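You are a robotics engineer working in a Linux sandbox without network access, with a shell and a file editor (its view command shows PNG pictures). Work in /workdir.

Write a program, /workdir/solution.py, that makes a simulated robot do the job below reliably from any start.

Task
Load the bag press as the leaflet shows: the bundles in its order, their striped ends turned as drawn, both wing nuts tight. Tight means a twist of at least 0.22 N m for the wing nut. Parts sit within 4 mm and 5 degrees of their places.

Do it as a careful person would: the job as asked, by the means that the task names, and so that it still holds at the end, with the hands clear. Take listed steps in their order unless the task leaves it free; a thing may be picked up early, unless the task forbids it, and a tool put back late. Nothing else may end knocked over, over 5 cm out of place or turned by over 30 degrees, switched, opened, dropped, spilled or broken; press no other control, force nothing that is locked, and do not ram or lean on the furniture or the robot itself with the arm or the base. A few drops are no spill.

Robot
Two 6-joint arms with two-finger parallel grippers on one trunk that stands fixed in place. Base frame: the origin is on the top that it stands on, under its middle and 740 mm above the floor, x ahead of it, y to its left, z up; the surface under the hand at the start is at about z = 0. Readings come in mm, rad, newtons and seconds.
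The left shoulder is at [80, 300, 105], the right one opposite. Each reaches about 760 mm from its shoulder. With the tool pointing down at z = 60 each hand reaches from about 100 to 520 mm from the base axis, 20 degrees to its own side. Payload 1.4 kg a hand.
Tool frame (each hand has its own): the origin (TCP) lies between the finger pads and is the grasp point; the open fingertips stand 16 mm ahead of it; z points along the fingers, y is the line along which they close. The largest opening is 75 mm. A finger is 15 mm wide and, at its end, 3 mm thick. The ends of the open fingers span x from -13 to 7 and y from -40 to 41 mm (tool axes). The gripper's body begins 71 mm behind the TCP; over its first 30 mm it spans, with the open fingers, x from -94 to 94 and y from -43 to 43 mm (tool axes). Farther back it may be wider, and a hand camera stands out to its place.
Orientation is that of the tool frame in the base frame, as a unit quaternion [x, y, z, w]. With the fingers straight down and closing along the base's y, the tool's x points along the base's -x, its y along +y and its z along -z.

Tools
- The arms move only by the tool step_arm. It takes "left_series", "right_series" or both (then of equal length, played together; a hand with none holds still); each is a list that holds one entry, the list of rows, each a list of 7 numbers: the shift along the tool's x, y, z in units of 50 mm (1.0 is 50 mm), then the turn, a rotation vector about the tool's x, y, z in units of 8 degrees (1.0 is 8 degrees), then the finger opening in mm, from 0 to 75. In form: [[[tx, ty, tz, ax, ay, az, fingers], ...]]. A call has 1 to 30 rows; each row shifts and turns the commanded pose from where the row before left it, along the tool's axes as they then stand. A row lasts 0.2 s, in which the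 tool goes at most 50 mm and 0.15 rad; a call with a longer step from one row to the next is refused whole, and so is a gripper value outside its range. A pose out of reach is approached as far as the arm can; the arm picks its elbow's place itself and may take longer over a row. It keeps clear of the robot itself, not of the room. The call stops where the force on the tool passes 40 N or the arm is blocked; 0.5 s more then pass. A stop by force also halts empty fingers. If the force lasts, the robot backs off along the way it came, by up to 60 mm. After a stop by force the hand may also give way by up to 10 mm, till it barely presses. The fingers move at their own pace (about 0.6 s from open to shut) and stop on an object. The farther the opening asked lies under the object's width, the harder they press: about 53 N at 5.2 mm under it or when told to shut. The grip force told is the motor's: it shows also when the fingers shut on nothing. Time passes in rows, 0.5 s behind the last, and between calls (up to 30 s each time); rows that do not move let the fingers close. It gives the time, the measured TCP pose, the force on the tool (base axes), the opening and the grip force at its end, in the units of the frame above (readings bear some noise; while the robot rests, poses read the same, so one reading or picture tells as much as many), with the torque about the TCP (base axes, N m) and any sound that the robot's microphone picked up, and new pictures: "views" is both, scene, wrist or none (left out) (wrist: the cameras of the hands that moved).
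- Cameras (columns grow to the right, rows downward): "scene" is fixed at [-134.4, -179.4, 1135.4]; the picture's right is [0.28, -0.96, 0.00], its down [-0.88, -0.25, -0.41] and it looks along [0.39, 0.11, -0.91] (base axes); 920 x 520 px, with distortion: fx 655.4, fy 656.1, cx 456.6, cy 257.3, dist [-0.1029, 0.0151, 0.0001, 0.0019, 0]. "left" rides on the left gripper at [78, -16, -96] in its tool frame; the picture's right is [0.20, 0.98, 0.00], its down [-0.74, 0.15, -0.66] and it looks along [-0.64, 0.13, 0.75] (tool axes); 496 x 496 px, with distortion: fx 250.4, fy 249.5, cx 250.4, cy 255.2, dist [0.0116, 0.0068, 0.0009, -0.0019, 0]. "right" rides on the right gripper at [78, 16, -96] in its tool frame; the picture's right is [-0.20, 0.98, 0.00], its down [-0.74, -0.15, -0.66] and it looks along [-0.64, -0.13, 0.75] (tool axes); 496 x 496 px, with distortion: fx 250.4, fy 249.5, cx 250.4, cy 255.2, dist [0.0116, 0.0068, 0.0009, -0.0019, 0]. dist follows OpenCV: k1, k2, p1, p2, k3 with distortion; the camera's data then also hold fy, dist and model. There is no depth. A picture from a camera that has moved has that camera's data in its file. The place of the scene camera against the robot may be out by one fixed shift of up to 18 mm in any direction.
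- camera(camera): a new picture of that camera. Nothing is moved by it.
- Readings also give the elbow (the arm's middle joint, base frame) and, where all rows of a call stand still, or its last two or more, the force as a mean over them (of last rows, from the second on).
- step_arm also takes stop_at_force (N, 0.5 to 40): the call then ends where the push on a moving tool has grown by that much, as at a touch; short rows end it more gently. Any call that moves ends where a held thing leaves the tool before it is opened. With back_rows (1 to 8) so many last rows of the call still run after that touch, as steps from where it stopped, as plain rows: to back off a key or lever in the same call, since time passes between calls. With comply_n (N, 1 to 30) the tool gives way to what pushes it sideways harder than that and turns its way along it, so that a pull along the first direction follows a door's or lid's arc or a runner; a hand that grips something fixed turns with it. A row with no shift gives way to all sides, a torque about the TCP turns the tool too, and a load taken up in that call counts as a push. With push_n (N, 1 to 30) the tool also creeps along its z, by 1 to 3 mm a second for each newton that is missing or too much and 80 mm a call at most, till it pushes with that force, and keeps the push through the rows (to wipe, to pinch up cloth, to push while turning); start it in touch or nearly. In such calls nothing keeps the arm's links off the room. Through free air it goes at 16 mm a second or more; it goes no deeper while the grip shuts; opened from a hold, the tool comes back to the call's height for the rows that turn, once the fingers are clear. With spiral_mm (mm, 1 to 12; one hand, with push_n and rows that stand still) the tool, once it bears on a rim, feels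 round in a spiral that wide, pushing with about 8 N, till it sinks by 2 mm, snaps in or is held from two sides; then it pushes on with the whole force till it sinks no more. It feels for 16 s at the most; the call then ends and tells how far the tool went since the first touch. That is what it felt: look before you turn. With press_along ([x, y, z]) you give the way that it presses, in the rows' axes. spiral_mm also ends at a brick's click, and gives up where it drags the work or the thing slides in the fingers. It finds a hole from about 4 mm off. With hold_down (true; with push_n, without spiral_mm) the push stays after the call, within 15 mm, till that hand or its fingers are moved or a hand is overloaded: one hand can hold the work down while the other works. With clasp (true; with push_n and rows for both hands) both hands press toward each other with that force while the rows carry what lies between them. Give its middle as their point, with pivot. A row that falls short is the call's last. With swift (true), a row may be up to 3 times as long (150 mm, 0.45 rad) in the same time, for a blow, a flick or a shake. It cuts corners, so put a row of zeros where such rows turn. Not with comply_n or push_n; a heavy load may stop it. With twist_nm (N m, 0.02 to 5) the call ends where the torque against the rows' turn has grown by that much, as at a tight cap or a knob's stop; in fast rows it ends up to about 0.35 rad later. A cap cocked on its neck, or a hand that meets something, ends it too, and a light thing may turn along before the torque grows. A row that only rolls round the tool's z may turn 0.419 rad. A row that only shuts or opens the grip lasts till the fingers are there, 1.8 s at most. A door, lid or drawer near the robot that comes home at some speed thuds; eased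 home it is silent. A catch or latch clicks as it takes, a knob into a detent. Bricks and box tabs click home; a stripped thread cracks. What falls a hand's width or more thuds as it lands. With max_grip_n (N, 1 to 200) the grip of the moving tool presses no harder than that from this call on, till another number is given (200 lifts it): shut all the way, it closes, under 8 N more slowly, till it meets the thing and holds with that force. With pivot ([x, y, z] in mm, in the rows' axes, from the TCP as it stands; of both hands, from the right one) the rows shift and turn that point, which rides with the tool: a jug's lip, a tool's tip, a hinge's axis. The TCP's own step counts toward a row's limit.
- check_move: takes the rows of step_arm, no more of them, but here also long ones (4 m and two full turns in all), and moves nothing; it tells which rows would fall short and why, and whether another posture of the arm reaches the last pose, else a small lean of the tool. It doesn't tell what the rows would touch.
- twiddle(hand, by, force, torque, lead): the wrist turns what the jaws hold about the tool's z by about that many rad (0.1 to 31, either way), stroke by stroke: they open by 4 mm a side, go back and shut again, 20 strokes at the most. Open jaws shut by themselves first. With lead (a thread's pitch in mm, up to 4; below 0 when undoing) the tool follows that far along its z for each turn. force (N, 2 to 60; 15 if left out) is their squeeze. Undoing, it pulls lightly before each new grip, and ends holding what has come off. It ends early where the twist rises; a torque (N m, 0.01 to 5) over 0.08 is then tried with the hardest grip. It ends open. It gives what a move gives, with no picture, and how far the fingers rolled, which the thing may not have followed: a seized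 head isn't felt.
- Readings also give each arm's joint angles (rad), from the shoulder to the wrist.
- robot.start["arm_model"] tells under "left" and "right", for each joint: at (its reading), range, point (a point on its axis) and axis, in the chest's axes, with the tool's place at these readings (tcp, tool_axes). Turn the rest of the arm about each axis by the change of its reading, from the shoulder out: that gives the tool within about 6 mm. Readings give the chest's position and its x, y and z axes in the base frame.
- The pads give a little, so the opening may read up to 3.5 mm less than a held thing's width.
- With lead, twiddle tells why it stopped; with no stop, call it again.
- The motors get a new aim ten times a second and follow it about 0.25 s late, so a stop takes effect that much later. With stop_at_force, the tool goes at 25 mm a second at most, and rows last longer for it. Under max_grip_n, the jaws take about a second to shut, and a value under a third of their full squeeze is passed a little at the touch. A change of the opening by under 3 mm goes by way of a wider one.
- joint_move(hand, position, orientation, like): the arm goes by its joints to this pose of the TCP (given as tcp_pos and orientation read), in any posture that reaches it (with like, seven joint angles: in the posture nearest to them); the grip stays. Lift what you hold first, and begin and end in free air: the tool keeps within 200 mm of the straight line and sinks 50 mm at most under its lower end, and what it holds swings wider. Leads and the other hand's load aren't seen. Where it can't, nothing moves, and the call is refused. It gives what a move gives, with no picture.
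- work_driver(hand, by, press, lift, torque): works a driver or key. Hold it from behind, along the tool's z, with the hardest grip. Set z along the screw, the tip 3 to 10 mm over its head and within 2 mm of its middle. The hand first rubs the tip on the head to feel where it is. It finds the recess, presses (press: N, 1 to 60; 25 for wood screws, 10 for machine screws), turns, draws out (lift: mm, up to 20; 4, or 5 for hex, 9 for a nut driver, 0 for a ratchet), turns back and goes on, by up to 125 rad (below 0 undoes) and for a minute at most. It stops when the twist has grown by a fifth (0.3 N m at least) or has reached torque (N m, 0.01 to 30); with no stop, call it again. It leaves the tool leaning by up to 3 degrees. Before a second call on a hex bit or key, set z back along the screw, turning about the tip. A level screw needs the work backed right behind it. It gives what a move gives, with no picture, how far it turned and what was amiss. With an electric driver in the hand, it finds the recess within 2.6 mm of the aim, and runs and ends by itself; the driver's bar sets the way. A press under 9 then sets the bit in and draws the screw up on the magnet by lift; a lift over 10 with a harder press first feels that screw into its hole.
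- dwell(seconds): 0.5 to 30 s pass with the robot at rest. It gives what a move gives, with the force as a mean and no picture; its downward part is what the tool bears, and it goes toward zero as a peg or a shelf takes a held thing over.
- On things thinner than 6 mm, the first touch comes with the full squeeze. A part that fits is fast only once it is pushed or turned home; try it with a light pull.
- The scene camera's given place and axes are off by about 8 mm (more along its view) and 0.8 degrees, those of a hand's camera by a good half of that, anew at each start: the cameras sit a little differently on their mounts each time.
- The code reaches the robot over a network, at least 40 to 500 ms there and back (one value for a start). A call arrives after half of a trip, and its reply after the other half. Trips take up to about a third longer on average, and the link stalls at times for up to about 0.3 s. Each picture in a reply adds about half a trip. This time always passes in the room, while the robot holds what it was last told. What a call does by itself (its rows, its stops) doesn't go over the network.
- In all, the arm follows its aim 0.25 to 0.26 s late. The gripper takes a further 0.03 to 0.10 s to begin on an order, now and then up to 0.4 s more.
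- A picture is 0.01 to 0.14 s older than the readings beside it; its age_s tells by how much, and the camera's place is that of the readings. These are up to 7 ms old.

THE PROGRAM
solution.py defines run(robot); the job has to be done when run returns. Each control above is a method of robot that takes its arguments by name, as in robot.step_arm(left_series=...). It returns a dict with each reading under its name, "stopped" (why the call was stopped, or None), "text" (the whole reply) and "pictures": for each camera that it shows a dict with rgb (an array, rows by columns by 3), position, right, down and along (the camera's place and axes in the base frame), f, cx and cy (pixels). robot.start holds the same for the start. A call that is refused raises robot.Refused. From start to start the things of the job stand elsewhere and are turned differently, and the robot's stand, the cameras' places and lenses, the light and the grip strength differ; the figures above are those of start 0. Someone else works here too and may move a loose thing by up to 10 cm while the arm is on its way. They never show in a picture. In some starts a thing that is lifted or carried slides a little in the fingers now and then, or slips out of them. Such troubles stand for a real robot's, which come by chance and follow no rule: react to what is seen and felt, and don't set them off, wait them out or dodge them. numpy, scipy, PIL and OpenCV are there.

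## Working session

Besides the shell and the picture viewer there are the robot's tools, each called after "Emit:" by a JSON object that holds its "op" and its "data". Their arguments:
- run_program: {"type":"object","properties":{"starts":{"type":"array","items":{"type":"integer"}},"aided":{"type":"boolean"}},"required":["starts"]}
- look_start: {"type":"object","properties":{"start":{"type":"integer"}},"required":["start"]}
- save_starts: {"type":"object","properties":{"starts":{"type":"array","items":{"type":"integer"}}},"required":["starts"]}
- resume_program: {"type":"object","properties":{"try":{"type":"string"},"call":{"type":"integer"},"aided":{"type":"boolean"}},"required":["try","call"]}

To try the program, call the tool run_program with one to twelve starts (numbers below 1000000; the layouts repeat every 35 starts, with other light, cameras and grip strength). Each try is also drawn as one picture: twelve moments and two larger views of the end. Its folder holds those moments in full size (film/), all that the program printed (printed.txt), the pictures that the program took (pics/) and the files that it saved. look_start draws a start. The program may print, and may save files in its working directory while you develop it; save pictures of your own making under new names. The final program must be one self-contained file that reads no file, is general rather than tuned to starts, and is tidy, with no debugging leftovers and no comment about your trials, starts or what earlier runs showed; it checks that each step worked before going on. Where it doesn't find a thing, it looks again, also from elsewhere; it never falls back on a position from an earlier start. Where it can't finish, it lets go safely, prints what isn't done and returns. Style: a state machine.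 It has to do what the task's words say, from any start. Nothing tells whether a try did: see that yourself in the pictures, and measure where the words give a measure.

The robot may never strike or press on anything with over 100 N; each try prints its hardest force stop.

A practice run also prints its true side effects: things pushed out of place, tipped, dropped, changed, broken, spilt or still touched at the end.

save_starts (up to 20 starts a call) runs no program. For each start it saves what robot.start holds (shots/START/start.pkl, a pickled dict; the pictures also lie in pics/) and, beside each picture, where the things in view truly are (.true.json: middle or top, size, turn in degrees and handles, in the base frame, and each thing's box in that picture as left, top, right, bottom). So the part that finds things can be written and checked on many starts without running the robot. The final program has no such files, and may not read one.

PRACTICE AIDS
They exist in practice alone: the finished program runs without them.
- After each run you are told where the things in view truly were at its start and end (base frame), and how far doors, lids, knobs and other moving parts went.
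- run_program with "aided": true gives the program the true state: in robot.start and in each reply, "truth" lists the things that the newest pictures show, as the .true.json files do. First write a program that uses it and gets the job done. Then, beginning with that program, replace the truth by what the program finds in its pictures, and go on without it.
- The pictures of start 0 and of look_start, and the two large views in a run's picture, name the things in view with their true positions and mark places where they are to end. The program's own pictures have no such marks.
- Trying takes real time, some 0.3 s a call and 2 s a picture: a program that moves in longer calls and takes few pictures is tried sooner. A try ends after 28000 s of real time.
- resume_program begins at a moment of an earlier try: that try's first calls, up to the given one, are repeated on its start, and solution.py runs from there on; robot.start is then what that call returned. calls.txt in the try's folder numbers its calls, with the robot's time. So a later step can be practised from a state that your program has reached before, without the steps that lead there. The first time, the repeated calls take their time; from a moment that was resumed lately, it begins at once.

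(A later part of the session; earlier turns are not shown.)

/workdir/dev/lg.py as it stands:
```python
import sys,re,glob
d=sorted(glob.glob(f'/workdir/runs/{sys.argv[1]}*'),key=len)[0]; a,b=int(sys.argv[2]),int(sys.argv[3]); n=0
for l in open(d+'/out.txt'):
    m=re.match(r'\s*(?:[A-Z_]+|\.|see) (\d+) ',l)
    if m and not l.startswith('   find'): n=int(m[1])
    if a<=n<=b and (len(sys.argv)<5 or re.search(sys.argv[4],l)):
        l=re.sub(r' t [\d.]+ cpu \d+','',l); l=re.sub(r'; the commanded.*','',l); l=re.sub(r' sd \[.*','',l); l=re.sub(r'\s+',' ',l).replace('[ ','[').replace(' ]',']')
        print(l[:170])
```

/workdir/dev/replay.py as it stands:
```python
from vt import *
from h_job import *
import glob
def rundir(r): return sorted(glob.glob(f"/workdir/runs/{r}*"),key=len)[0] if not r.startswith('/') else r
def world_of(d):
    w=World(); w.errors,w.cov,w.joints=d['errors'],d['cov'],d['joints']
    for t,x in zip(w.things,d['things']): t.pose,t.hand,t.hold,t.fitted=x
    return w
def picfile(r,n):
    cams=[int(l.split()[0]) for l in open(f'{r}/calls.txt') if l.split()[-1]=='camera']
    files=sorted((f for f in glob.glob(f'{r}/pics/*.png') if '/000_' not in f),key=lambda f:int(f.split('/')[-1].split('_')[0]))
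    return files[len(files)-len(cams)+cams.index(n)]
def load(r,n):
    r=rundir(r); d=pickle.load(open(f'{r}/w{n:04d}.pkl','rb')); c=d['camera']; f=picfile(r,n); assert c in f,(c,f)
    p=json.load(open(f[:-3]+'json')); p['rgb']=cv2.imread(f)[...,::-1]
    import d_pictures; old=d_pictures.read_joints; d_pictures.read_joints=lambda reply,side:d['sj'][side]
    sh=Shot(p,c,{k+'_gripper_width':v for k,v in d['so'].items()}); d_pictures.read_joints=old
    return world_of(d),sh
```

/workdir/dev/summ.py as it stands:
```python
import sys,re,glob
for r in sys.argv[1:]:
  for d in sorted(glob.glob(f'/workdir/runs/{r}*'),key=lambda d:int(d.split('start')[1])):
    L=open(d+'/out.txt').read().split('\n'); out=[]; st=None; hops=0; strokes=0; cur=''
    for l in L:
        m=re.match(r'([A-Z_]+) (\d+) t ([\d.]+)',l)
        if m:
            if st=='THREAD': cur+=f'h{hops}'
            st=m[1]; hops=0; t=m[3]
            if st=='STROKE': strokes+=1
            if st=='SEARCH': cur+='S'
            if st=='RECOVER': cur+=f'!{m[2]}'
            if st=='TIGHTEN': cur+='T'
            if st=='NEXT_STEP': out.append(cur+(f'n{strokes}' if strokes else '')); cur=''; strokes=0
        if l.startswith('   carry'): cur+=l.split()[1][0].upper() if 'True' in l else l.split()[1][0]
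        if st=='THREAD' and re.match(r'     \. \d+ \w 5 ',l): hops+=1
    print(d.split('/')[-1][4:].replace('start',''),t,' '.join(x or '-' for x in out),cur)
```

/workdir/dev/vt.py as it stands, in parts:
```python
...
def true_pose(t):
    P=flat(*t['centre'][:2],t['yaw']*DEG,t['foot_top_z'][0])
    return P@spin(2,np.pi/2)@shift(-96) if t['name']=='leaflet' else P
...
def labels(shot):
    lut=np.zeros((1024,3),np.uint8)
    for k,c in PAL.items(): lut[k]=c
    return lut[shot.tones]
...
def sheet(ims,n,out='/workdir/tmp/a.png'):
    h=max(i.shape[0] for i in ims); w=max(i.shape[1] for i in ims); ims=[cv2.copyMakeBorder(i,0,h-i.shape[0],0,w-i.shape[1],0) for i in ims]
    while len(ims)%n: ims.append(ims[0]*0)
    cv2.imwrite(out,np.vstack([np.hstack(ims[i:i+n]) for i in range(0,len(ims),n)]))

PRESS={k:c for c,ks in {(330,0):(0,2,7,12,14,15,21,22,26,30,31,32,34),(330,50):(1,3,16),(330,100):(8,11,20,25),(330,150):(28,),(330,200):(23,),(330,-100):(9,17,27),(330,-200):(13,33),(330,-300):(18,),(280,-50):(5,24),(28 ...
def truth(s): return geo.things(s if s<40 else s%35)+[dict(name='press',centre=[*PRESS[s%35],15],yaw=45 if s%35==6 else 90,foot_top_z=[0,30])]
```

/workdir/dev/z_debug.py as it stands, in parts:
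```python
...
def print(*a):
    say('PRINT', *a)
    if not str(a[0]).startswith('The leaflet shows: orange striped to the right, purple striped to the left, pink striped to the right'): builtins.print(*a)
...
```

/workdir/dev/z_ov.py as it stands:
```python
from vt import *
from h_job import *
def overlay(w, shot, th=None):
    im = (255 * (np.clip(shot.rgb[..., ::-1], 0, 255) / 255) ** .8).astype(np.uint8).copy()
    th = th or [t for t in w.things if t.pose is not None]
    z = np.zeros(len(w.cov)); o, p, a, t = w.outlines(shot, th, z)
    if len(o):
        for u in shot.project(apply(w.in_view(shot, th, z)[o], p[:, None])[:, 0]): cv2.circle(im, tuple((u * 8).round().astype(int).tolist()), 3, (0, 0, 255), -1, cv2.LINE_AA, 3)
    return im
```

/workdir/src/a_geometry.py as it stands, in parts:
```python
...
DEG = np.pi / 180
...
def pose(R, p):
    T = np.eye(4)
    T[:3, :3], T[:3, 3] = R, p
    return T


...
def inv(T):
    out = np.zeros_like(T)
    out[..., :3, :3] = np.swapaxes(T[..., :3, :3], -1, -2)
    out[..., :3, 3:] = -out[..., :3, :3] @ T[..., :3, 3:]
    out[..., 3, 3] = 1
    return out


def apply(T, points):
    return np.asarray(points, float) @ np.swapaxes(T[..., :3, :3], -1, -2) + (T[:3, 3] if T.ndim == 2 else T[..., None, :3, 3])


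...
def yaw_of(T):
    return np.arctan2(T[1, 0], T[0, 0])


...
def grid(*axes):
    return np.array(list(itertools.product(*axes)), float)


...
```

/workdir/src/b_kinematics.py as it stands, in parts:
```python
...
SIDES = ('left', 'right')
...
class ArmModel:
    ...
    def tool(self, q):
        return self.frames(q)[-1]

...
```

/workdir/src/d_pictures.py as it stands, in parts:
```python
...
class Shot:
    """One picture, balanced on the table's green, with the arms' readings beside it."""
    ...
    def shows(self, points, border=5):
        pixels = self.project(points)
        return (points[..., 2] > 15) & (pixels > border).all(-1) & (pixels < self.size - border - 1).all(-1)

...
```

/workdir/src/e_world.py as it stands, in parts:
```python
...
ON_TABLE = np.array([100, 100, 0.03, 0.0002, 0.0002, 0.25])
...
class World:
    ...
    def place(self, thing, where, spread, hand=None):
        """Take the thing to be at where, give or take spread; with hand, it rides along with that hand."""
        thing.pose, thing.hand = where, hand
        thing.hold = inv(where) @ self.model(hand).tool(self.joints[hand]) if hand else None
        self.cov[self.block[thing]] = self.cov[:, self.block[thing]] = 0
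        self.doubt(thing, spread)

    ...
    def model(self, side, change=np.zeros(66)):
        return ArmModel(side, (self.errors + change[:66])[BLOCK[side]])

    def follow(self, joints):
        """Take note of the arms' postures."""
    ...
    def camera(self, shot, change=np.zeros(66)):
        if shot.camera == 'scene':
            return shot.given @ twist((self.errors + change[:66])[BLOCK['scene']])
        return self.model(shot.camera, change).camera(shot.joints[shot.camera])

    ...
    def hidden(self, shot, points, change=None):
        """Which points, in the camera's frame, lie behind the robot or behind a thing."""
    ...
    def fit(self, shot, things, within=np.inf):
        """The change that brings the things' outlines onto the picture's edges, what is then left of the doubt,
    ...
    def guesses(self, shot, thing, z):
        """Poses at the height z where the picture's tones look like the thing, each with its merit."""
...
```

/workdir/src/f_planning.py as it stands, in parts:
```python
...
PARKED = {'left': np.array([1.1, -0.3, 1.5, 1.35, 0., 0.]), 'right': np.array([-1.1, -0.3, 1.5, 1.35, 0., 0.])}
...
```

Emit:
{"op": "run_program", "data": {"starts": [5,7,8,13,14,17,19,33], "aided": true}}

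```text
start 5: the program ran to its end; ended at 1516 s after 882 calls; force stops 0; side effects: none; picture: runs/035_start5/film.png
truly, at the start (base frame, mm): orange bundle middle [362.0, 188.0, 10.0], turned -144.0 degrees; press board middle [256.0, -268.0, 5.0], turned 6.0 degrees; purple bundle middle [84.0, 133.0, 10.0], turned 12.0 degrees; press board middle [227.0, -403.0, 5.0], turned -9.0 degrees; pink bundle middle [304.0, 355.0, 10.0], turned -178.0 degrees; top beam middle [249.0, -550.0, 9.0], turned -13.0 degrees; spacer sleeve middle [362.0, -126.0, 15.0], turned 90.0 degrees; spacer sleeve middle [96.0, -110.0, 15.0], turned -156.0 degrees; thick washer middle [404.0, -82.0, 4.0], turned -92.0 degrees; thick washer middle [167.0, -155.0, 4.0], turned 158.0 degrees; wing nut middle [390.0, 70.0, 13.0], turned 62.0 degrees; wing nut middle [450.0, -190.0, 13.0], turned 25.0 degrees; blotting paper ream middle [600.0, 390.0, 15.0], turned -88.0 degrees; leaflet middle [603.0, -20.0, 133.0], turned -90.0 degrees
truly, at the end (base frame, mm): orange bundle middle [280.0, -50.0, 40.0], turned -90.0 degrees; press board middle [280.0, -49.0, 54.0], turned 90.0 degrees; purple bundle middle [281.0, -49.0, 68.0], turned 90.0 degrees; press board middle [280.0, -51.0, 82.0], turned 90.0 degrees; pink bundle middle [281.0, -49.0, 97.0], turned -90.0 degrees; top beam middle [281.0, -50.0, 116.0], turned 90.0 degrees; spacer sleeve middle [281.0, 65.0, 140.0], turned 103.0 degrees; spacer sleeve middle [280.0, -165.0, 140.0], turned -147.0 degrees; thick washer middle [281.0, 65.0, 159.0], turned -77.0 degrees; thick washer middle [281.0, -165.0, 159.0], turned 59.0 degrees; wing nut middle [280.0, 65.0, 176.0], turned -21.0 degrees;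 wing nut middle [280.0, -165.0, 176.0], turned -25.0 degrees
The leaflet shows: orange striped to the right, purple striped to the left, pink striped to the right
The press is loaded and both nuts are tight.
t 1516.0 cpu 85

start 7: the program ran to its end; ended at 123 s after 59 calls; force stops 0; side effects: none; picture: runs/035_start7/film.png
truly, at the start (base frame, mm): orange bundle middle [330.0, 310.0, 10.0], turned -2.0 degrees; press board middle [366.0, -211.0, 5.0], turned -3.0 degrees; purple bundle middle [307.0, 213.0, 10.0], turned -1.0 degrees; press board middle [329.0, -313.0, 5.0], turned 0.0 degrees; pink bundle middle [219.0, 410.0, 10.0], turned 170.0 degrees; top beam middle [233.0, -437.0, 9.0], turned -179.0 degrees; spacer sleeve middle [469.0, 261.0, 15.0], turned 7.0 degrees; thick washer middle [199.0, -33.0, 4.0], turned 64.0 degrees; wing nut middle [130.0, -48.0, 13.0], turned 180.0 degrees; blotting paper ream middle [650.0, 440.0, 15.0], turned -88.0 degrees; leaflet middle [655.0, -69.0, 133.0], turned -93.0 degrees
truly, at the end (base frame, mm): orange bundle middle [330.0, 310.0, 10.0], turned -2.0 degrees; press board middle [366.0, -211.0, 5.0], turned -3.0 degrees; purple bundle middle [307.0, 213.0, 10.0], turned -1.0 degrees; press board middle [329.0, -313.0, 5.0], turned 0.0 degrees; pink bundle middle [219.0, 410.0, 10.0], turned 170.0 degrees; top beam middle [233.0, -437.0, 9.0], turned -179.0 degrees; spacer sleeve middle [469.0, 261.0, 15.0], turned 7.0 degrees; spacer sleeve middle [176.0, 166.0, 15.0], turned 125.0 degrees; thick washer middle [415.0, 15.0, 4.0], turned -26.0 degrees; thick washer middle [199.0, -33.0, 4.0], turned 64.0 degrees; wing nut middle [248.0, 56.0, 13.0], turned -62.0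 degrees
Setback in survey: the left camera does not agree with the rest
Setback in survey: the left camera does not agree with the rest
Setback in survey: the left camera does not agree with the rest
Setback in survey: the left camera does not agree with the rest
Not done: the whole job
t 123.4 cpu 12

start 8: the program ran to its end; ended at 1390 s after 850 calls; force stops 0; side effects: none; picture: runs/035_start8/film.png
truly, at the start (base frame, mm): orange bundle middle [379.0, 381.0, 10.0], turned -87.0 degrees; press board middle [307.0, -135.0, 5.0], turned -2.0 degrees; purple bundle middle [186.0, 249.0, 10.0], turned 108.0 degrees; press board middle [355.0, -212.0, 5.0], turned 0.0 degrees; pink bundle middle [231.0, 490.0, 10.0], turned 163.0 degrees; top beam middle [376.0, -340.0, 9.0], turned 24.0 degrees; spacer sleeve middle [450.0, 340.0, 15.0], turned 54.0 degrees; spacer sleeve middle [281.0, 286.0, 15.0], turned -78.0 degrees; thick washer middle [137.0, 48.0, 4.0], turned -59.0 degrees; thick washer middle [458.0, 77.0, 4.0], turned -108.0 degrees; wing nut middle [437.0, 179.0, 13.0], turned -44.0 degrees; wing nut middle [234.0, 55.0, 13.0], turned -3.0 degrees; leaflet middle [652.0, 37.0, 133.0], turned -92.0 degrees; blotting paper ream middle [650.0, 540.0, 15.0], turned -88.0 degrees
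truly, at the end (base frame, mm): orange bundle middle [330.0, 100.0, 40.0], turned -90.0 degrees; press board middle [329.0, 100.0, 54.0], turned -90.0 degrees; purple bundle middle [330.0, 100.0, 68.0], turned 90.0 degrees; press board middle [331.0, 100.0, 82.0], turned 90.0 degrees; pink bundle middle [330.0, 99.0, 97.0], turned -90.0 degrees; top beam middle [330.0, 99.0, 116.0], turned 90.0 degrees; spacer sleeve middle [330.0, -16.0, 140.0], turned 55.0 degrees; spacer sleeve middle [331.0, 215.0, 140.0], turned -47.0 degrees; thick washer middle [331.0, -15.0, 159.0], turned -130.0 degrees; thick washer middle [331.0, 215.0, 159.0], turned -41.0 degrees; wing nut middle [330.0, -15.0, 176.0], turned -91.0 degrees; wing nut middle [330.0, 215.0, 176.0], turned 9.0 degrees
The leaflet shows: orange striped to the right, purple striped to the left, pink striped to the right
The press is loaded and both nuts are tight.
t 1390.0 cpu 75

start 13: the program ran to its end; ended at 1369 s after 908 calls; force stops 0; side effects: none; picture: runs/035_start13/film.png
truly, at the start (base frame, mm): orange bundle middle [185.0, 109.0, 10.0], turned -2.0 degrees; press board middle [177.0, -454.0, 5.0], turned -4.0 degrees; purple bundle middle [395.0, 47.0, 10.0], turned 15.0 degrees; press board middle [422.0, -431.0, 5.0], turned -101.0 degrees; pink bundle middle [415.0, 293.0, 10.0], turned -43.0 degrees; top beam middle [290.0, -687.0, 9.0], turned -172.0 degrees; spacer sleeve middle [477.0, -94.0, 15.0], turned -157.0 degrees; spacer sleeve middle [510.0, -209.0, 15.0], turned -120.0 degrees; thick washer middle [151.0, -125.0, 4.0], turned 96.0 degrees; thick washer middle [231.0, -139.0, 4.0], turned 153.0 degrees; wing nut middle [415.0, -128.0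, 13.0], turned -106.0 degrees; wing nut middle [436.0, -212.0, 13.0], turned 150.0 degrees; leaflet middle [661.0, -197.0, 133.0], turned -90.0 degrees; blotting paper ream middle [650.0, 240.0, 15.0], turned -88.0 degrees
truly, at the end (base frame, mm): orange bundle middle [329.0, -199.0, 40.0], turned -90.0 degrees; press board middle [330.0, -199.0, 82.0], turned 90.0 degrees; purple bundle middle [331.0, -200.0, 68.0], turned 90.0 degrees; press board middle [330.0, -200.0, 54.0], turned -90.0 degrees; pink bundle middle [332.0, -200.0, 97.0], turned -90.0 degrees; top beam middle [331.0, -201.0, 116.0], turned -90.0 degrees; spacer sleeve middle [331.0, -84.0, 140.0], turned 153.0 degrees; spacer sleeve middle [331.0, -315.0, 140.0], turned -133.0 degrees; thick washer middle [331.0, -315.0, 158.0], turned 112.0 degrees; thick washer middle [331.0, -85.0, 159.0], turned 145.0 degrees; wing nut middle [330.0, -85.0, 176.0], turned -41.0 degrees; wing nut middle [330.0, -315.0, 175.0], turned 129.0 degrees
The leaflet shows: orange striped to the right, purple striped to the left, pink striped to the right
Setback in bring: stopped in row 1 (right hand): the held thing left the tool; the commanded pose is now the measured one
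The press is loaded and both nuts are tight.
t 1369.1 cpu 79

start 14: the program ran to its end; ended at 1358 s after 852 calls; force stops 0; side effects: none; picture: runs/035_start14/film.png
truly, at the start (base frame, mm): orange bundle middle [432.0, 284.0, 10.0], turned -9.0 degrees; press board middle [362.0, -216.0, 5.0], turned -4.0 degrees; purple bundle middle [91.0, 113.0, 10.0], turned 89.0 degrees; press board middle [264.0, -320.0, 5.0], turned 7.0 degrees; pink bundle middle [409.0, 414.0, 10.0], turned 1.0 degrees; top beam middle [315.0, -446.0, 9.0], turned 17.0 degrees; spacer sleeve middle [206.0, 12.0, 15.0], turned -116.0 degrees; spacer sleeve middle [421.0, -6.0, 15.0], turned -157.0 degrees; thick washer middle [444.0, 72.0, 4.0], turned -77.0 degrees; thick washer middle [79.0, -67.0, 4.0], turned 5.0 degrees; wing nut middle [422.0, 144.0, 13.0], turned -43.0 degrees; wing nut middle [453.0, -137.0, 13.0], turned 83.0 degrees; blotting paper ream middle [650.0, 440.0, 15.0], turned -88.0 degrees; leaflet middle [653.0, -41.0, 133.0], turned -90.0 degrees
truly, at the end (base frame, mm): orange bundle middle [330.0, -1.0, 40.0], turned -90.0 degrees; press board middle [331.0, 0.0, 54.0], turned 90.0 degrees; purple bundle middle [331.0, 0.0, 68.0], turned 90.0 degrees; press board middle [331.0, -1.0, 82.0], turned 90.0 degrees; pink bundle middle [331.0, -1.0, 97.0], turned -90.0 degrees; top beam middle [331.0, 0.0, 116.0], turned 90.0 degrees; spacer sleeve middle [331.0, 115.0, 140.0], turned -123.0 degrees; thick washer middle [331.0, 115.0, 159.0], turned -21.0 degrees; thick washer middle [331.0, -115.0, 159.0], turned -69.0 degrees; wing nut middle [330.0, 115.0, 176.0], turned -33.0 degrees; wing nut middle [330.0, -115.0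, 176.0], turned -13.0 degrees
The leaflet shows: orange striped to the right, purple striped to the left, pink striped to the right
The press is loaded and both nuts are tight.
t 1358.0 cpu 80

start 17: the program ran to its end; ended at 1368 s after 795 calls; force stops 0; side effects: none; picture: runs/035_start17/film.png
truly, at the start (base frame, mm): orange bundle middle [276.0, 167.0, 10.0], turned -70.0 degrees; press board middle [363.0, -306.0, 5.0], turned -11.0 degrees; purple bundle middle [94.0, -15.0, 10.0], turned 87.0 degrees; press board middle [239.0, -433.0, 5.0], turned 1.0 degrees; pink bundle middle [419.0, 392.0, 10.0], turned 76.0 degrees; top beam middle [271.0, -525.0, 9.0], turned 177.0 degrees; spacer sleeve middle [239.0, -20.0, 15.0], turned 33.0 degrees; spacer sleeve middle [517.0, -103.0, 15.0], turned 61.0 degrees; thick washer middle [200.0, -73.0, 4.0], turned 115.0 degrees; thick washer middle [451.0, -97.0, 4.0], turned 15.0 degrees; wing nut middle [390.0, 259.0, 13.0], turned -26.0 degrees; wing nut middle [449.0, 124.0, 13.0], turned 76.0 degrees; blotting paper ream middle [650.0, 340.0, 15.0], turned -88.0 degrees; leaflet middle [656.0, -96.0, 133.0], turned -90.0 degrees
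truly, at the end (base frame, mm): orange bundle middle [330.0, -100.0, 40.0], turned -91.0 degrees; press board middle [329.0, -100.0, 54.0], turned 90.0 degrees; purple bundle middle [331.0, -101.0, 69.0], turned 90.0 degrees; press board middle [331.0, -100.0, 83.0], turned 90.0 degrees; pink bundle middle [330.0, -99.0, 98.0], turned -90.0 degrees; top beam middle [329.0, -100.0, 117.0], turned -90.0 degrees; spacer sleeve middle [331.0, 15.0, 141.0], turned -18.0 degrees; spacer sleeve middle [331.0, -215.0, 141.0], turned 14.0 degrees; thick washer middle [331.0, 15.0, 160.0], turned 85.0 degrees; thick washer middle [331.0, -215.0, 160.0], turned -54.0 degrees; wing nut middle [92.0, 242.0, 10.0], turned 162.0 degrees; wing nut middle [330.0, 15.0, 184.0], turned -15.0 degrees
The leaflet shows: orange striped to the right, purple striped to the left, pink striped to the right
Setback in bring: stopped in row 8 (right hand): the held thing left the tool; the commanded pose is now the measured one
Setback in plan: no hand can fetch the nut
Setback in plan: no hand can fetch the nut
Setback in plan: no hand can fetch the nut
Setback in plan: no hand can fetch the nut
Setback in plan: no hand can fetch the nut
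Setback in plan: no hand can fetch the nut
Not done: fit the right nut, tighten the nuts
t 1368.0 cpu 94

start 19: the program ran to its end; ended at 1596 s after 873 calls; force stops 0; side effects: none; picture: runs/035_start19/film.png
truly, at the start (base frame, mm): orange bundle middle [329.0, 294.0, 10.0], turned -2.0 degrees; press board middle [348.0, -206.0, 5.0], turned -168.0 degrees; purple bundle middle [171.0, 179.0, 10.0], turned 93.0 degrees; press board middle [262.0, -358.0, 5.0], turned 8.0 degrees; pink bundle middle [238.0, 464.0, 10.0], turned -179.0 degrees; top beam middle [311.0, -478.0, 9.0], turned -172.0 degrees; spacer sleeve middle [175.0, 41.0, 15.0], turned -142.0 degrees; spacer sleeve middle [104.0, 80.0, 15.0], turned -57.0 degrees; thick washer middle [345.0, 190.0, 4.0], turned 12.0 degrees; thick washer middle [101.0, -42.0, 4.0], turned -121.0 degrees; wing nut middle [390.0, 108.0, 13.0], turned 99.0 degrees; wing nut middle [153.0, -212.0, 13.0], turned -42.0 degrees; blotting paper ream middle [600.0, 440.0, 15.0], turned -88.0 degrees; leaflet middle [609.0, -27.0, 133.0], turned -91.0 degrees
truly, at the end (base frame, mm): orange bundle middle [280.0, 0.0, 40.0], turned -90.0 degrees; press board middle [281.0, 0.0, 54.0], turned -90.0 degrees; purple bundle middle [281.0, 1.0, 68.0], turned 90.0 degrees; press board middle [280.0, 0.0, 82.0], turned 90.0 degrees; pink bundle middle [281.0, 0.0, 97.0], turned -90.0 degrees; top beam middle [281.0, -1.0, 116.0], turned -90.0 degrees; spacer sleeve middle [281.0, 115.0, 140.0], turned -95.0 degrees; spacer sleeve middle [281.0, -115.0, 139.0], turned -117.0 degrees; thick washer middle [281.0, 115.0, 159.0], turned -122.0 degrees; thick washer middle [281.0, -114.0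, 158.0], turned 103.0 degrees; wing nut middle [280.0, 115.0, 176.0], turned 179.0 degrees; wing nut middle [280.0, -115.0, 175.0], turned -48.0 degrees
The leaflet shows: orange striped to the right, purple striped to the left, pink striped to the right
The press is loaded and both nuts are tight.
t 1596.3 cpu 81

start 33: the program ran to its end; ended at 273 s after 95 calls; force stops 0; side effects: none; picture: runs/035_start33/film.png
truly, at the start (base frame, mm): orange bundle middle [393.0, 118.0, 10.0], turned -174.0 degrees; press board middle [326.0, -434.0, 5.0], turned 180.0 degrees; purple bundle middle [256.0, 289.0, 10.0], turned -152.0 degrees; press board middle [324.0, -531.0, 5.0], turned 8.0 degrees; pink bundle middle [117.0, -134.0, 10.0], turned -121.0 degrees; top beam middle [295.0, -634.0, 9.0], turned 1.0 degrees; spacer sleeve middle [471.0, -305.0, 15.0], turned 103.0 degrees; spacer sleeve middle [244.0, -357.0, 15.0], turned -105.0 degrees; thick washer middle [495.0, -35.0, 4.0], turned -32.0 degrees; thick washer middle [241.0, -124.0, 4.0], turned -102.0 degrees; wing nut middle [411.0, -108.0, 13.0], turned 87.0 degrees; wing nut middle [414.0, -279.0, 13.0], turned -97.0 degrees; leaflet middle [623.0, -292.0, 133.0], turned -85.0 degrees; blotting paper ream middle [650.0, 240.0, 15.0], turned -88.0 degrees
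truly, at the end (base frame, mm): orange bundle middle [393.0, 118.0, 10.0], turned -174.0 degrees; press board middle [326.0, -434.0, 5.0], turned 180.0 degrees; purple bundle middle [256.0, 289.0, 10.0], turned -152.0 degrees; press board middle [324.0, -531.0, 5.0], turned 8.0 degrees; pink bundle middle [117.0, -134.0, 10.0], turned -121.0 degrees; top beam middle [295.0, -634.0, 9.0], turned 1.0 degrees; spacer sleeve middle [471.0, -305.0, 15.0], turned 103.0 degrees; spacer sleeve middle [244.0, -357.0, 15.0], turned -105.0 degrees; thick washer middle [495.0, -35.0, 4.0], turned -32.0 degrees; thick washer middle [241.0, -124.0, 4.0], turned -102.0 degrees; wing nut middle [411.0, -108.0, 13.0], turned 87.0 degrees; wing nut middle [414.0, -279.0, 13.0], turned -97.0 degrees
Setback in survey: the press or the leaflet is not in sight
Setback in survey: the press or the leaflet is not in sight
Setback in survey: the press or the leaflet is not in sight
Setback in survey: the press or the leaflet is not in sight
Not done: the whole job
t 272.3 cpu 42
```

```bash
cd /workdir && python dev/summ.py 035; python dev/lg.py 035_start7 0 16 | cut -c1-200 | grep -v '^ \. '; echo; python dev/lg.py 035_start33 0 25 | cut -c1-200| grep -v '^ \. '; cat dev/ov.py; python - <<'E'
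import cv2,numpy as np,glob
a=[cv2.imread(sorted(glob.glob(f'/workdir/runs/035_start{s}/v0*.jpg'))[0]) for s in (7,33)]
print([x.shape for x in a])
E
ls runs/035_start7/pics | head -8
```

```text
5 1511.0 - lL Rh4 LR Rh4 lL Rh4 Lh5 Rh4 Lh3 Rh2 Lh1 Rh1 Tn24 Tn23 Tn1 
7 122.6  !12!26!40!54
8 1384.3 - L Lh5 L Rh5 L Rh5 Lh5 Lh5 LLh2 Rh2 Lh1 SLh1 Tn24 Tn23 Tn1 
13 1364.0 - R Rh4 R Rh4 L Rh4 Rh4 Rh6 R!470SRh2 Rh2 Lh5 Rh1 Tn24 Tn23 Tn1 
14 1352.8 - LL Rh6 rL Rh4 L Rh5 Lh4 Rh5 Lh2 Rh2 Lh1 Rh2 Tn19 Tn24 Tn1 
17 1358.8 - R Rh8 lR Rh5 LL Rh5 Lh5 Rh5 Rh2 Rh2 Rh1 lR!671S!680S!688S!718SS!770S!782S!790
19 1591.5 - L RRh4 L Rh4 lL Rh5 Lh4 Rh4 Lh2 Rh2 Lh1 Rh1 Tn25 Tn23 Tn1 
33 271.2  !21!44!67!90
BEGIN 0 
SURVEY 2 
 find press 1 None 
 find orange bundle 1 None 
 find purple bundle 1 None 
 find pink bundle 1 None 
 find ream 1 None 
 find nut 1 None 
 find nut 1 None 
 find washer 1 None 
 find washer 1 None 
 find sleeve 1 None 
 find sleeve 1 None 
 see 5 left 3 
 see 7 left 1 
 see 9 left 0 
 see 11 left 4 
PRINT Setback in survey: the left camera does not agree with the rest 
RECOVER 12 
BEGIN 14 
SURVEY 16 
 find press 1 None 
 find orange bundle 1 None 
 find purple bundle 1 None 
 find pink bundle 1 None 
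 find ream 1 None 
 find nut 1 None 
 find nut 1 None 
 find washer 1 None 
 find washer 1 None 
 find sleeve 1 None 
 find sleeve 1 None 

BEGIN 0 
SURVEY 2 
 find purple bundle 1 None 
 find pink bundle 1 None 
 find leaflet 1 None 
 find ream 1 None 
 find washer 1 None 
 see 5 left 9 
 see 7 left 3 
 see 9 left 0 
 see 11 left 8 
 see 14 right 6 
 see 16 right 6 
 see 18 right 7 
 see 20 right 3 
 find leaflet 9 None 
PRINT Setback in survey: the press or the leaflet is not in sight 
RECOVER 21 
BEGIN 23 
SURVEY 25 
 find purple bundle 1 None 
 find pink bundle 1 None 
 find leaflet 1 None 
 find ream 1 None 
 find washer 1 None 
import sys,glob,cv2,numpy as np
sys.path[:0]=['/workdir/dev']
from vt import sheet
ims=[]; crop=None; cols=4
for a in sys.argv[1:]:
    if a[0]=='c': crop=[int(x) for x in a[1:].split(',')] if a[1:] else None; continue
    if a[0]=='n': cols=int(a[1:]); continue
    r,ns=a.split(':'); d=sorted(glob.glob(f'/workdir/runs/{r}*'),key=len)[0]
    for n in ns.split(','):
        im=cv2.imread(f'{d}/v{int(n):04d}.jpg')
        if crop and im.shape[1]<600: x,y,s=crop; im=im[y:y+s,x:x+s]
        im=cv2.resize(im,(300,300*im.shape[0]//im.shape[1]),interpolation=cv2.INTER_AREA if im.shape[1]>300 else cv2.INTER_CUBIC)
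        cv2.putText(im,n,(3,14),0,.5,(0,255,255)); ims.append(im)
sheet(ims,cols)
[(496, 496, 3), (496, 496, 3)]
000_left.json
000_left.png
000_right.json
000_right.png
000_scene.json
000_scene.png
004_scene.json
004_scene.png
```

```bash
cd /workdir && python - <<'E'
import cv2,numpy as np,glob
a=[cv2.imread(f'/workdir/runs/035_start{s}/pics/004_scene.png') for s in (7,33)]
cv2.imwrite('tmp/a.png',np.vstack(a))
E
```

```text
(no output)
```

View /workdir/tmp/a.png

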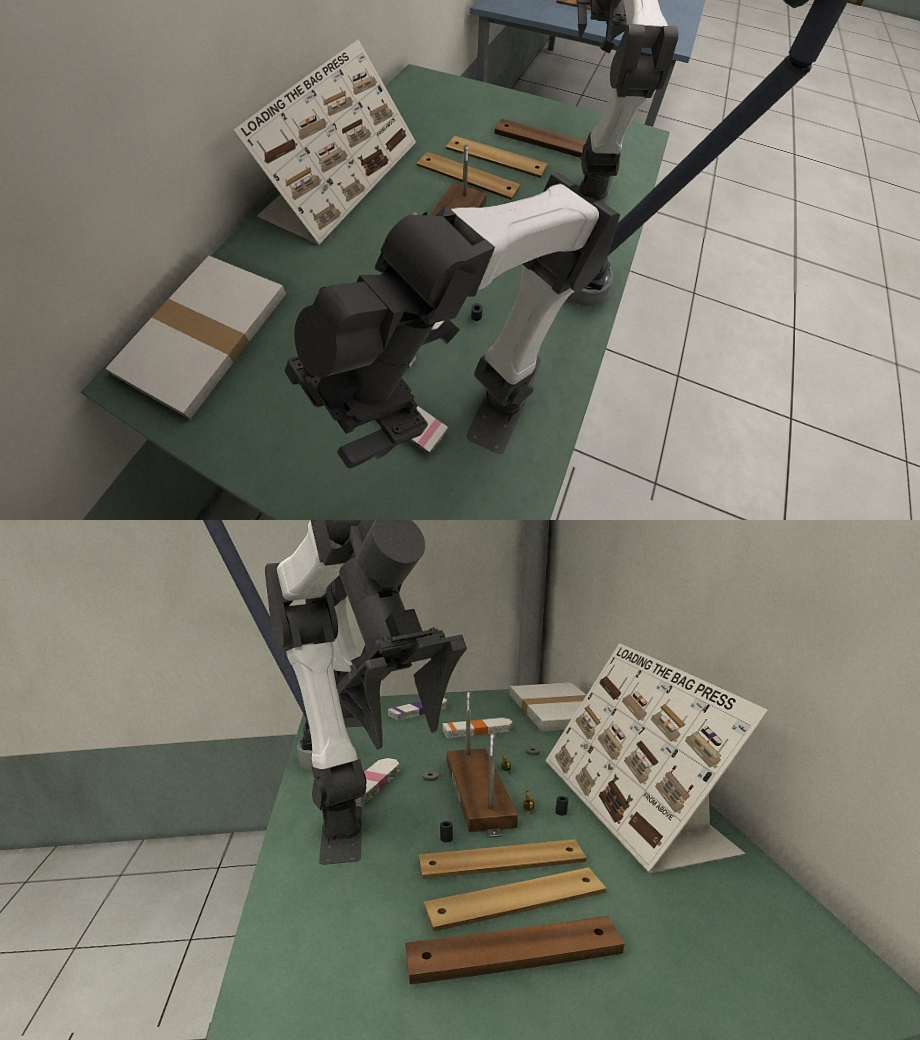

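```bash
cd /workdir && ls shots | wc -l && python - <<'E'
import pickle,glob,numpy as np
o=[]
for d in sorted(glob.glob('shots/*'),key=lambda d:int(d.split('/')[1])):
    p=pickle.load(open(d+'/start.pkl','rb'))['pictures']['scene']
    o.append('%s:(%d,%d,%d)'%(d.split('/')[1],*p['position']))
print(' '.join(o))
E
cat dev/t_scene.py | head -30; sed -n 1,40p dev/vt.py | cut -c1-200
```

```text
40
0:(-134,-179,1135) 1:(-128,-12,1231) 2:(-74,-171,1166) 3:(-17,-212,1215) 4:(-253,474,1063) 5:(-260,459,873) 6:(230,665,1449) 7:(-13,656,828) 8:(36,-19,1155) 9:(13,-155,1170) 10:(-115,240,1185) 11:(-61,-675,1264) 12:(66,-237,1173) 13:(61,-158,1242) 14:(-107,108,1533) 15:(-92,-332,1192) 16:(-192,66,1465) 17:(-27,-125,1169) 18:(-96,-118,1203) 19:(-33,-19,1230) 20:(-295,158,1495) 21:(-14,-157,1215) 22:(-325,-728,1238) 23:(-241,26,1529) 24:(-149,504,940) 25:(54,133,1218) 26:(17,155,1217) 27:(-66,-161,1541) 28:(-242,8,1514) 29:(-246,61,1524) 30:(-126,86,1227) 31:(-14,138,1297) 32:(-64,259,1207) 33:(158,-1097,521) 34:(-215,-59,1161) 35:(-65,-300,1137) 36:(-159,-204,1203) 37:(-429,-618,1235) 38:(-123,144,1204) 39:(-230,602,987)
from vt import *
from multiprocessing import Pool
def one(s):
    r=pickle.load(open(f'/workdir/shots/{s}/start.pkl','rb')); sh=Shot(r,'scene'); w=World(); o=[]; tr=truth(s); R=[]
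    for th in w.things:
        if not w.find(sh,th): o.append(f'{str(th)[:3]}--')
    for th,T,g in w.notes:
        e=nearest(th,tr,T); ok=e is None or norm(e[:2])<50 and abs(e[3])<(12 if th.kind!='nut' else 30)
        R.append((th.kind,ok,g.found,g.bare,g.merit,g.length))
        if g.confirmed and not ok: o.append(f"{str(th)[:3]}:BAD({e[0]:.0f},{e[1]:.0f},{e[3]:.0f})")
    return s,o,R,overlay(w,sh)
if __name__=='__main__':
    out=Pool(2).map(one,list(map(int,sys.argv[1:])) or range(40))
    print(' | '.join(f'{s} '+' '.join(o) for s,o,_,_ in out if o)); R=[x for o in out for x in o[2]]
    for k in dict.fromkeys(x[0] for x in R):
        for ok in (True,False):
            v=np.array([x[2:] for x in R if x[0]==k and x[1]==ok])
            if len(v): print(k,ok,len(v),*[np.percentile(v[:,i],[0,10,50,90,100]).round(2 if i<3 else 0) for i in (0,2,3)])
    sheet([o[3] for o in out[:4]],2)
import sys; sys.path[:0]=['/workdir/src','/workdir/dev']
from e_world import *
import pickle,time,json,geo
np.set_printoptions(precision=2,suppress=True,linewidth=200)
KIND={'press board':'board','top beam':'beam','spacer sleeve':'sleeve','thick washer':'washer','wing nut':'nut','blotting paper ream':'ream'}
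def name(t): return KIND.get(t['name'],t['name'])
def true_pose(t):
    P=flat(*t['centre'][:2],t['yaw']*DEG,t['foot_top_z'][0])
    return P@spin(2,np.pi/2)@shift(-96) if t['name']=='leaflet' else P
def nearest(th,truth,T=None):
    T=th.pose if T is None else T
    c=[true_pose(t) for t in truth if name(t)==str(th)]
    if not c: return None
    P=min(c,key=lambda P:norm(P[:3,3]-T[:3,3])); per={'bundle':2*np.pi,'leaflet':2*np.pi,'sleeve':1e-9,'washer':1e-9}.get(th.kind,np.pi)
    return np.r_[T[:3,3]-P[:3,3],np.degrees(wrap(yaw_of(T)-yaw_of(P),per))]
PAL={1<<k:c for k,c in enumerate([(0,90,0),(220,220,220),(30,30,30),(100,200,230),(30,70,130),(0,120,255),(200,0,130),(200,130,255),(0,255,255)])}
def labels(shot):
    lut=np.zeros((1024,3),np.uint8)
    for k,c in PAL.items(): lut[k]=c
    return lut[shot.tones]
def overlay(w,shot,sc=1,things=None):
    im=cv2.resize((255*(np.clip(shot.rgb[...,::-1],0,255)/255)**.8).astype(np.uint8),None,fx=sc,fy=sc,interpolation=cv2.INTER_CUBIC)
    th=[t for t in things or w.things if t.pose is not None]
    if th:
        z=np.zeros(len(w.cov)); o,p,a,t=w.outlines(shot,th,z); uv=shot.project(apply(w.in_view(shot,th,z)[o],p[:,None])[:,0])
        for u in uv: cv2.circle(im,tuple((((u+.5)*sc-.5)*8).round().astype(int).tolist()),5,(0,0,255),-1,cv2.LINE_AA,3)
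    return im
def sheet(ims,n,out='/workdir/tmp/a.png'):
    h=max(i.shape[0] for i in ims); w=max(i.shape[1] for i in ims); ims=[cv2.copyMakeBorder(i,0,h-i.shape[0],0,w-i.shape[1],0) for i in ims]
    while len(ims)%n: ims.append(ims[0]*0)
    cv2.imwrite(out,np.vstack([np.hstack(ims[i:i+n]) for i in range(0,len(ims),n)]))

PRESS={k:c for c,ks in {(330,0):(0,2,7,12,14,15,21,22,26,30,31,32,34),(330,50):(1,3,16),(330,100):(8,11,20,25),(330,150):(28,),(330,200):(23,),(330,-100):(9,17,27),(330,-200):(13,33),(330,-300):(18,),
def truth(s): return geo.things(s if s<40 else s%35)+[dict(name='press',centre=[*PRESS[s%35],15],yaw=45 if s%35==6 else 90,foot_top_z=[0,30])]
```

Emit:
{"op": "save_starts", "data": {"starts": [100,101,102,103,104,105,106,107,108,109,110,111,112,113,114,115,116,117,118,119]}}

```text
shots/100: start.pkl, pics/000_scene.true.json, pics/000_right.true.json, pics/000_left.true.json
shots/101: start.pkl, pics/000_scene.true.json, pics/000_right.true.json, pics/000_left.true.json
shots/102: start.pkl, pics/000_scene.true.json, pics/000_right.true.json, pics/000_left.true.json
shots/103: start.pkl, pics/000_scene.true.json, pics/000_right.true.json, pics/000_left.true.json
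shots/104: start.pkl, pics/000_scene.true.json, pics/000_right.true.json, pics/000_left.true.json
shots/105: start.pkl, pics/000_scene.true.json, pics/000_right.true.json, pics/000_left.true.json
shots/106: start.pkl, pics/000_scene.true.json, pics/000_right.true.json, pics/000_left.true.json
shots/107: start.pkl, pics/000_scene.true.json, pics/000_right.true.json, pics/000_left.true.json
shots/108: start.pkl, pics/000_scene.true.json, pics/000_right.true.json, pics/000_left.true.json
shots/109: start.pkl, pics/000_scene.true.json, pics/000_right.true.json, pics/000_left.true.json
shots/110: start.pkl, pics/000_scene.true.json, pics/000_right.true.json, pics/000_left.true.json
shots/111: start.pkl, pics/000_scene.true.json, pics/000_right.true.json, pics/000_left.true.json
shots/112: start.pkl, pics/000_scene.true.json, pics/000_right.true.json, pics/000_left.true.json
shots/113: start.pkl, pics/000_scene.true.json, pics/000_right.true.json, pics/000_left.true.json
shots/114: start.pkl, pics/000_scene.true.json, pics/000_right.true.json, pics/000_left.true.json
shots/115: start.pkl, pics/000_scene.true.json, pics/000_right.true.json, pics/000_left.true.json
shots/116: start.pkl, pics/000_scene.true.json, pics/000_right.true.json, pics/000_left.true.json
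shots/117: start.pkl, pics/000_scene.true.json, pics/000_right.true.json, pics/000_left.true.json
shots/118: start.pkl, pics/000_scene.true.json, pics/000_right.true.json, pics/000_left.true.json
shots/119: start.pkl, pics/000_scene.true.json, pics/000_right.true.json, pics/000_left.true.json
```

```bash
cd /workdir/dev && cat > x14.py <<'E'
from replay import *
from z_ov import overlay
ims=[]
for n in (3,5,7,14,16,18):
    w,sh=load('035_start33',n)
    w2,_=load('035_start33',20); w=w2 if n>3 else w; w.follow(sh.joints)
    g=w.guesses(sh,w.leaflet,0.)
    print(n,[(round(m,2),T[:2,3].round(),round(yaw_of(T)/DEG)) for m,T in g])
    w.place(w.leaflet,true_pose([t for t in truth(33) if t['name']=='leaflet'][0]),ON_TABLE*[.1,.1,1,1,1,.1])
    c,cov,(s,)=w.fit(sh,[w.leaflet],within=3.); print('   ',w.leaflet.pose[:2,3],round(s.length),round(s.found,2),round(s.bare,2))
    if n==3: ims+=[overlay(w,sh,[w.leaflet])[80:400,500:820],labels(sh)[80:400,500:820]]
    elif n in(5,14,16,18): ims.append(cv2.resize(overlay(w,sh,[w.leaflet]),(320,320)))
sheet(ims,3)
E
python x14.py
```

```text
3 [(np.float64(1.08), array([ 377., -320.]), -178), (np.float64(1.06), array([ 401., -355.]), 173), (np.float64(0.98), array([846.,  27.]), 153), (np.float64(0.93), array([ 740., -285.]), 161), (np.float64(0.96), array([ 573., -183.]), -3)]
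    [ 527.37 -300.37] 822 0.08 0.21
5 []
    [ 527.37 -300.37] 329 0.98 0.0
7 [(np.float64(0.9), array([544., 172.]), 105), (np.float64(0.86), array([560., 187.]), 109)]
    [ 527.37 -300.37] 350 0.55 0.0
14 [(np.float64(0.89), array([ 416., -365.]), 98)]
    [ 527.37 -300.37] 269 0.64 0.0
16 []
    [ 527.37 -300.37] 484 0.73 0.0
18 [(np.float64(0.85), array([ 416., -413.]), 100), (np.float64(0.88), array([ 340., -184.]), -166)]
    [ 527.37 -300.37] 585 0.72 0.0
```

View /workdir/tmp/a.png

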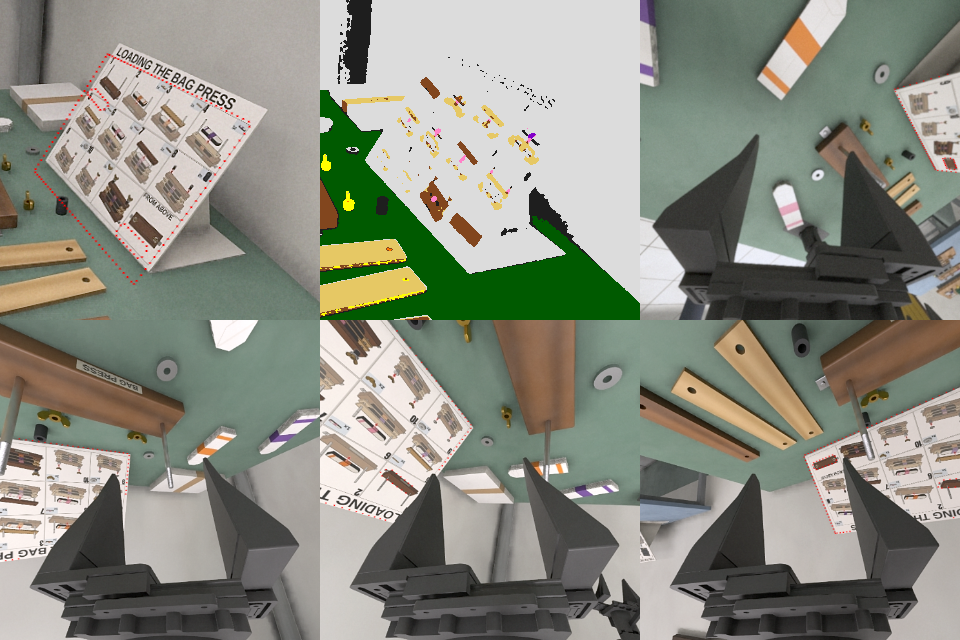

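```bash
cd /workdir && python - <<'E'
import pickle,glob,numpy as np,cv2,json
o=[];ims=[]
for s in range(100,120):
    p=pickle.load(open(f'shots/{s}/start.pkl','rb'))['pictures']['scene']
    o.append('%s:(%d,%d,%d)'%(s,*p['position']))
print(' '.join(o))
import sys; sys.path.insert(0,'dev')
from vt import *
L=np.array([[*true_pose(t)[:2,3],yaw_of(true_pose(t))/DEG,PRESS[s][0],PRESS[s][1]] for s in range(35) for t in truth(s) if t['name']=='leaflet'])
print((L[:,0]-L[:,3]).round(),(L[:,1]-L[:,4]).round(),L[:,2].round())
E
```

```text
100:(-40,-40,1257) 101:(-156,31,1267) 102:(-79,356,1175) 103:(67,-430,1156) 104:(-261,-119,1519) 105:(-31,14,1175) 106:(-114,-126,1230) 107:(-114,-110,1160) 108:(-240,-589,1377) 109:(-100,-96,1252) 110:(12,-164,1187) 111:(217,651,1454) 112:(71,-6,1141) 113:(-49,-93,1116) 114:(-242,-235,1454) 115:(-122,259,1179) 116:(-149,268,1465) 117:(-230,708,1246) 118:(-290,-283,1496) 119:(-122,64,1169)
[170. 189. 190. 180. 175. 227. 174. 229. 226. 224. 223. 229. 228. 235. 227. 231. 238. 230. 223. 233. 227. 194. 226. 209. 236. 223. 236. 233. 233. 231. 227. 231. 232. 197. 203.] [  14.   46.    6.  -57.  -46.   30. -155.  -64.  -60.   12.   12.    6.  -89.    3.  -41.    8.   25.    4.  -74.  -25.    6. -124.   28.  -81.  -23.    0.  -22.   16.  -23.  -30.   18.    8.  -21.
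 -100.  -74.] [ -9.  -5.  -1.  -1.   0.   0. -44.  -3.  -2.  -5.  -1.   2.   1.   0.   0.   0.  -1.   0.   4.  -1.   1.   3.   1.  -7.  -1.   0.   1.  -1.  -2.  -1.  -3.   0.   0.   5.  -1.]
```

```bash
cd /workdir/dev && cat > x14.py <<'E'
from replay import *
pts=grid(np.arange(100,560,25),np.arange(-550,551,25),[10])
rows={}
for s in [*range(40),*range(100,120)]:
    r=pickle.load(open(f'/workdir/shots/{s}/start.pkl','rb')); sh=Shot(r['pictures']['scene'],'scene',r); w=World()
    P=apply(inv(w.camera(sh)),pts); inview=sh.shows(P); o=[]
    for yaw in (None,1.1,1.4,1.6,1.8,2.0):
        if yaw: sh.joints={k:np.r_[np.sign(PARKED[k][0])*yaw,PARKED[k][1:]] for k in SIDES}
        o.append(w.hidden(sh,P).mean())
    rows[s]=o+[1-inview.mean()]
R=np.array(list(rows.values())); print('mean',R.mean(0),'max',R.max(0))
for s,o in rows.items():
    if max(o[1:])>.17: print(s,np.array(o))
print(World().model('left').tool(np.r_[1.7,PARKED['left'][1:]])[:3,3])
E
python x14.py
```

```text
mean [0.39 0.22 0.22 0.22 0.22 0.22 0.  ] max [0.46 0.67 0.58 0.56 0.56 0.55 0.03]
0 [0.38 0.2  0.22 0.24 0.25 0.25 0.  ]
1 [0.42 0.17 0.2  0.21 0.22 0.24 0.  ]
2 [0.39 0.16 0.17 0.18 0.19 0.21 0.  ]
4 [0.36 0.44 0.46 0.45 0.42 0.38 0.  ]
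5 [0.36 0.51 0.55 0.56 0.56 0.55 0.03]
7 [0.41 0.67 0.52 0.37 0.22 0.19 0.  ]
10 [0.37 0.2  0.22 0.23 0.23 0.23 0.  ]
11 [0.42 0.33 0.25 0.22 0.18 0.17 0.02]
14 [0.39 0.16 0.17 0.17 0.18 0.19 0.  ]
15 [0.36 0.22 0.22 0.22 0.22 0.21 0.  ]
16 [0.39 0.19 0.21 0.23 0.23 0.25 0.  ]
17 [0.4  0.12 0.13 0.14 0.16 0.18 0.  ]
18 [0.4  0.15 0.18 0.19 0.21 0.22 0.  ]
19 [0.43 0.11 0.13 0.14 0.16 0.17 0.  ]
20 [0.4  0.26 0.28 0.29 0.31 0.31 0.  ]
22 [0.41 0.51 0.52 0.48 0.4  0.32 0.  ]
23 [0.39 0.21 0.24 0.25 0.27 0.27 0.  ]
24 [0.36 0.49 0.49 0.45 0.4  0.32 0.01]
28 [0.38 0.21 0.24 0.25 0.27 0.27 0.  ]
29 [0.38 0.21 0.24 0.25 0.27 0.27 0.  ]
30 [0.41 0.17 0.2  0.22 0.22 0.24 0.  ]
32 [0.37 0.17 0.18 0.18 0.19 0.19 0.  ]
33 [0.35 0.25 0.13 0.04 0.05 0.05 0.  ]
34 [0.42 0.24 0.27 0.29 0.31 0.33 0.  ]
35 [0.36 0.2  0.2  0.2  0.2  0.2  0.  ]
36 [0.38 0.22 0.24 0.25 0.26 0.26 0.  ]
37 [0.38 0.51 0.55 0.56 0.52 0.45 0.  ]
38 [0.39 0.18 0.2  0.22 0.22 0.24 0.  ]
39 [0.36 0.54 0.58 0.56 0.48 0.38 0.  ]
100 [0.43 0.12 0.13 0.15 0.16 0.18 0.  ]
101 [0.41 0.18 0.21 0.23 0.25 0.26 0.  ]
102 [0.37 0.23 0.22 0.21 0.21 0.2  0.01]
104 [0.39 0.23 0.25 0.27 0.27 0.28 0.  ]
105 [0.44 0.11 0.12 0.14 0.16 0.18 0.  ]
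106 [0.4  0.17 0.19 0.21 0.22 0.23 0.  ]
107 [0.4  0.17 0.2  0.21 0.22 0.24 0.  ]
108 [0.39 0.37 0.35 0.33 0.3  0.25 0.  ]
109 [0.41 0.16 0.18 0.19 0.2  0.22 0.  ]
113 [0.43 0.13 0.15 0.17 0.18 0.2  0.02]
114 [0.38 0.25 0.26 0.27 0.27 0.27 0.  ]
115 [0.36 0.21 0.22 0.24 0.23 0.24 0.  ]
116 [0.38 0.2  0.21 0.22 0.21 0.22 0.  ]
117 [0.39 0.47 0.44 0.39 0.32 0.25 0.  ]
118 [0.38 0.28 0.29 0.29 0.3  0.3  0.  ]
119 [0.41 0.17 0.2  0.22 0.22 0.25 0.  ]
[ 28.3  544.02 277.85]
```

```bash
cd /workdir/dev && cat > x14.py <<'E'
from replay import *
pts=grid(np.arange(150,560,25),np.arange(-450,451,25),[10])
Y=(-0.5,0,1.1,1.6,2.0); H={}
for s in [*range(40),*range(100,120)]:
    r=pickle.load(open(f'/workdir/shots/{s}/start.pkl','rb')); sh=Shot(r['pictures']['scene'],'scene',r); w=World()
    P=apply(inv(w.camera(sh)),pts); H[s,None]=w.hidden(sh,P)
    for yaw in Y:
        sh.joints={k:np.r_[np.sign(PARKED[k][0])*yaw,PARKED[k][1:]] for k in SIDES}
        H[s,yaw]=w.hidden(sh,P)
for c in ((1.1,),(None,1.1),(0,1.1),(0,1.1,2.),(None,1.1,2.),(None,0,1.1,2.),(-.5,1.1,2.),(None,2.),(None,1.6)):
    v=np.array([np.all([H[s,y] for y in c],0).mean() for s in [*range(40),*range(100,120)]]); print(c,v.mean().round(2),np.sort(v)[-8:])
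E
python x14.py
```

```text
(1.1,) 0.14 [0.39 0.45 0.45 0.48 0.48 0.5  0.53 0.74]
(None, 1.1) 0.08 [0.2  0.22 0.22 0.23 0.26 0.26 0.26 0.37]
(0, 1.1) 0.08 [0.21 0.21 0.24 0.27 0.28 0.28 0.3  0.41]
(0, 1.1, 2.0) 0.06 [0.12 0.12 0.15 0.16 0.17 0.21 0.22 0.27]
(None, 1.1, 2.0) 0.05 [0.11 0.11 0.11 0.13 0.13 0.15 0.19 0.22]
(None, 0, 1.1, 2.0) 0.05 [0.09 0.09 0.09 0.09 0.11 0.11 0.16 0.18]
(-0.5, 1.1, 2.0) 0.06 [0.12 0.12 0.13 0.14 0.16 0.18 0.19 0.22]
(None, 2.0) 0.09 [0.14 0.14 0.14 0.15 0.17 0.18 0.2  0.23]
(None, 1.6) 0.08 [0.15 0.15 0.16 0.17 0.19 0.23 0.23 0.25]
```

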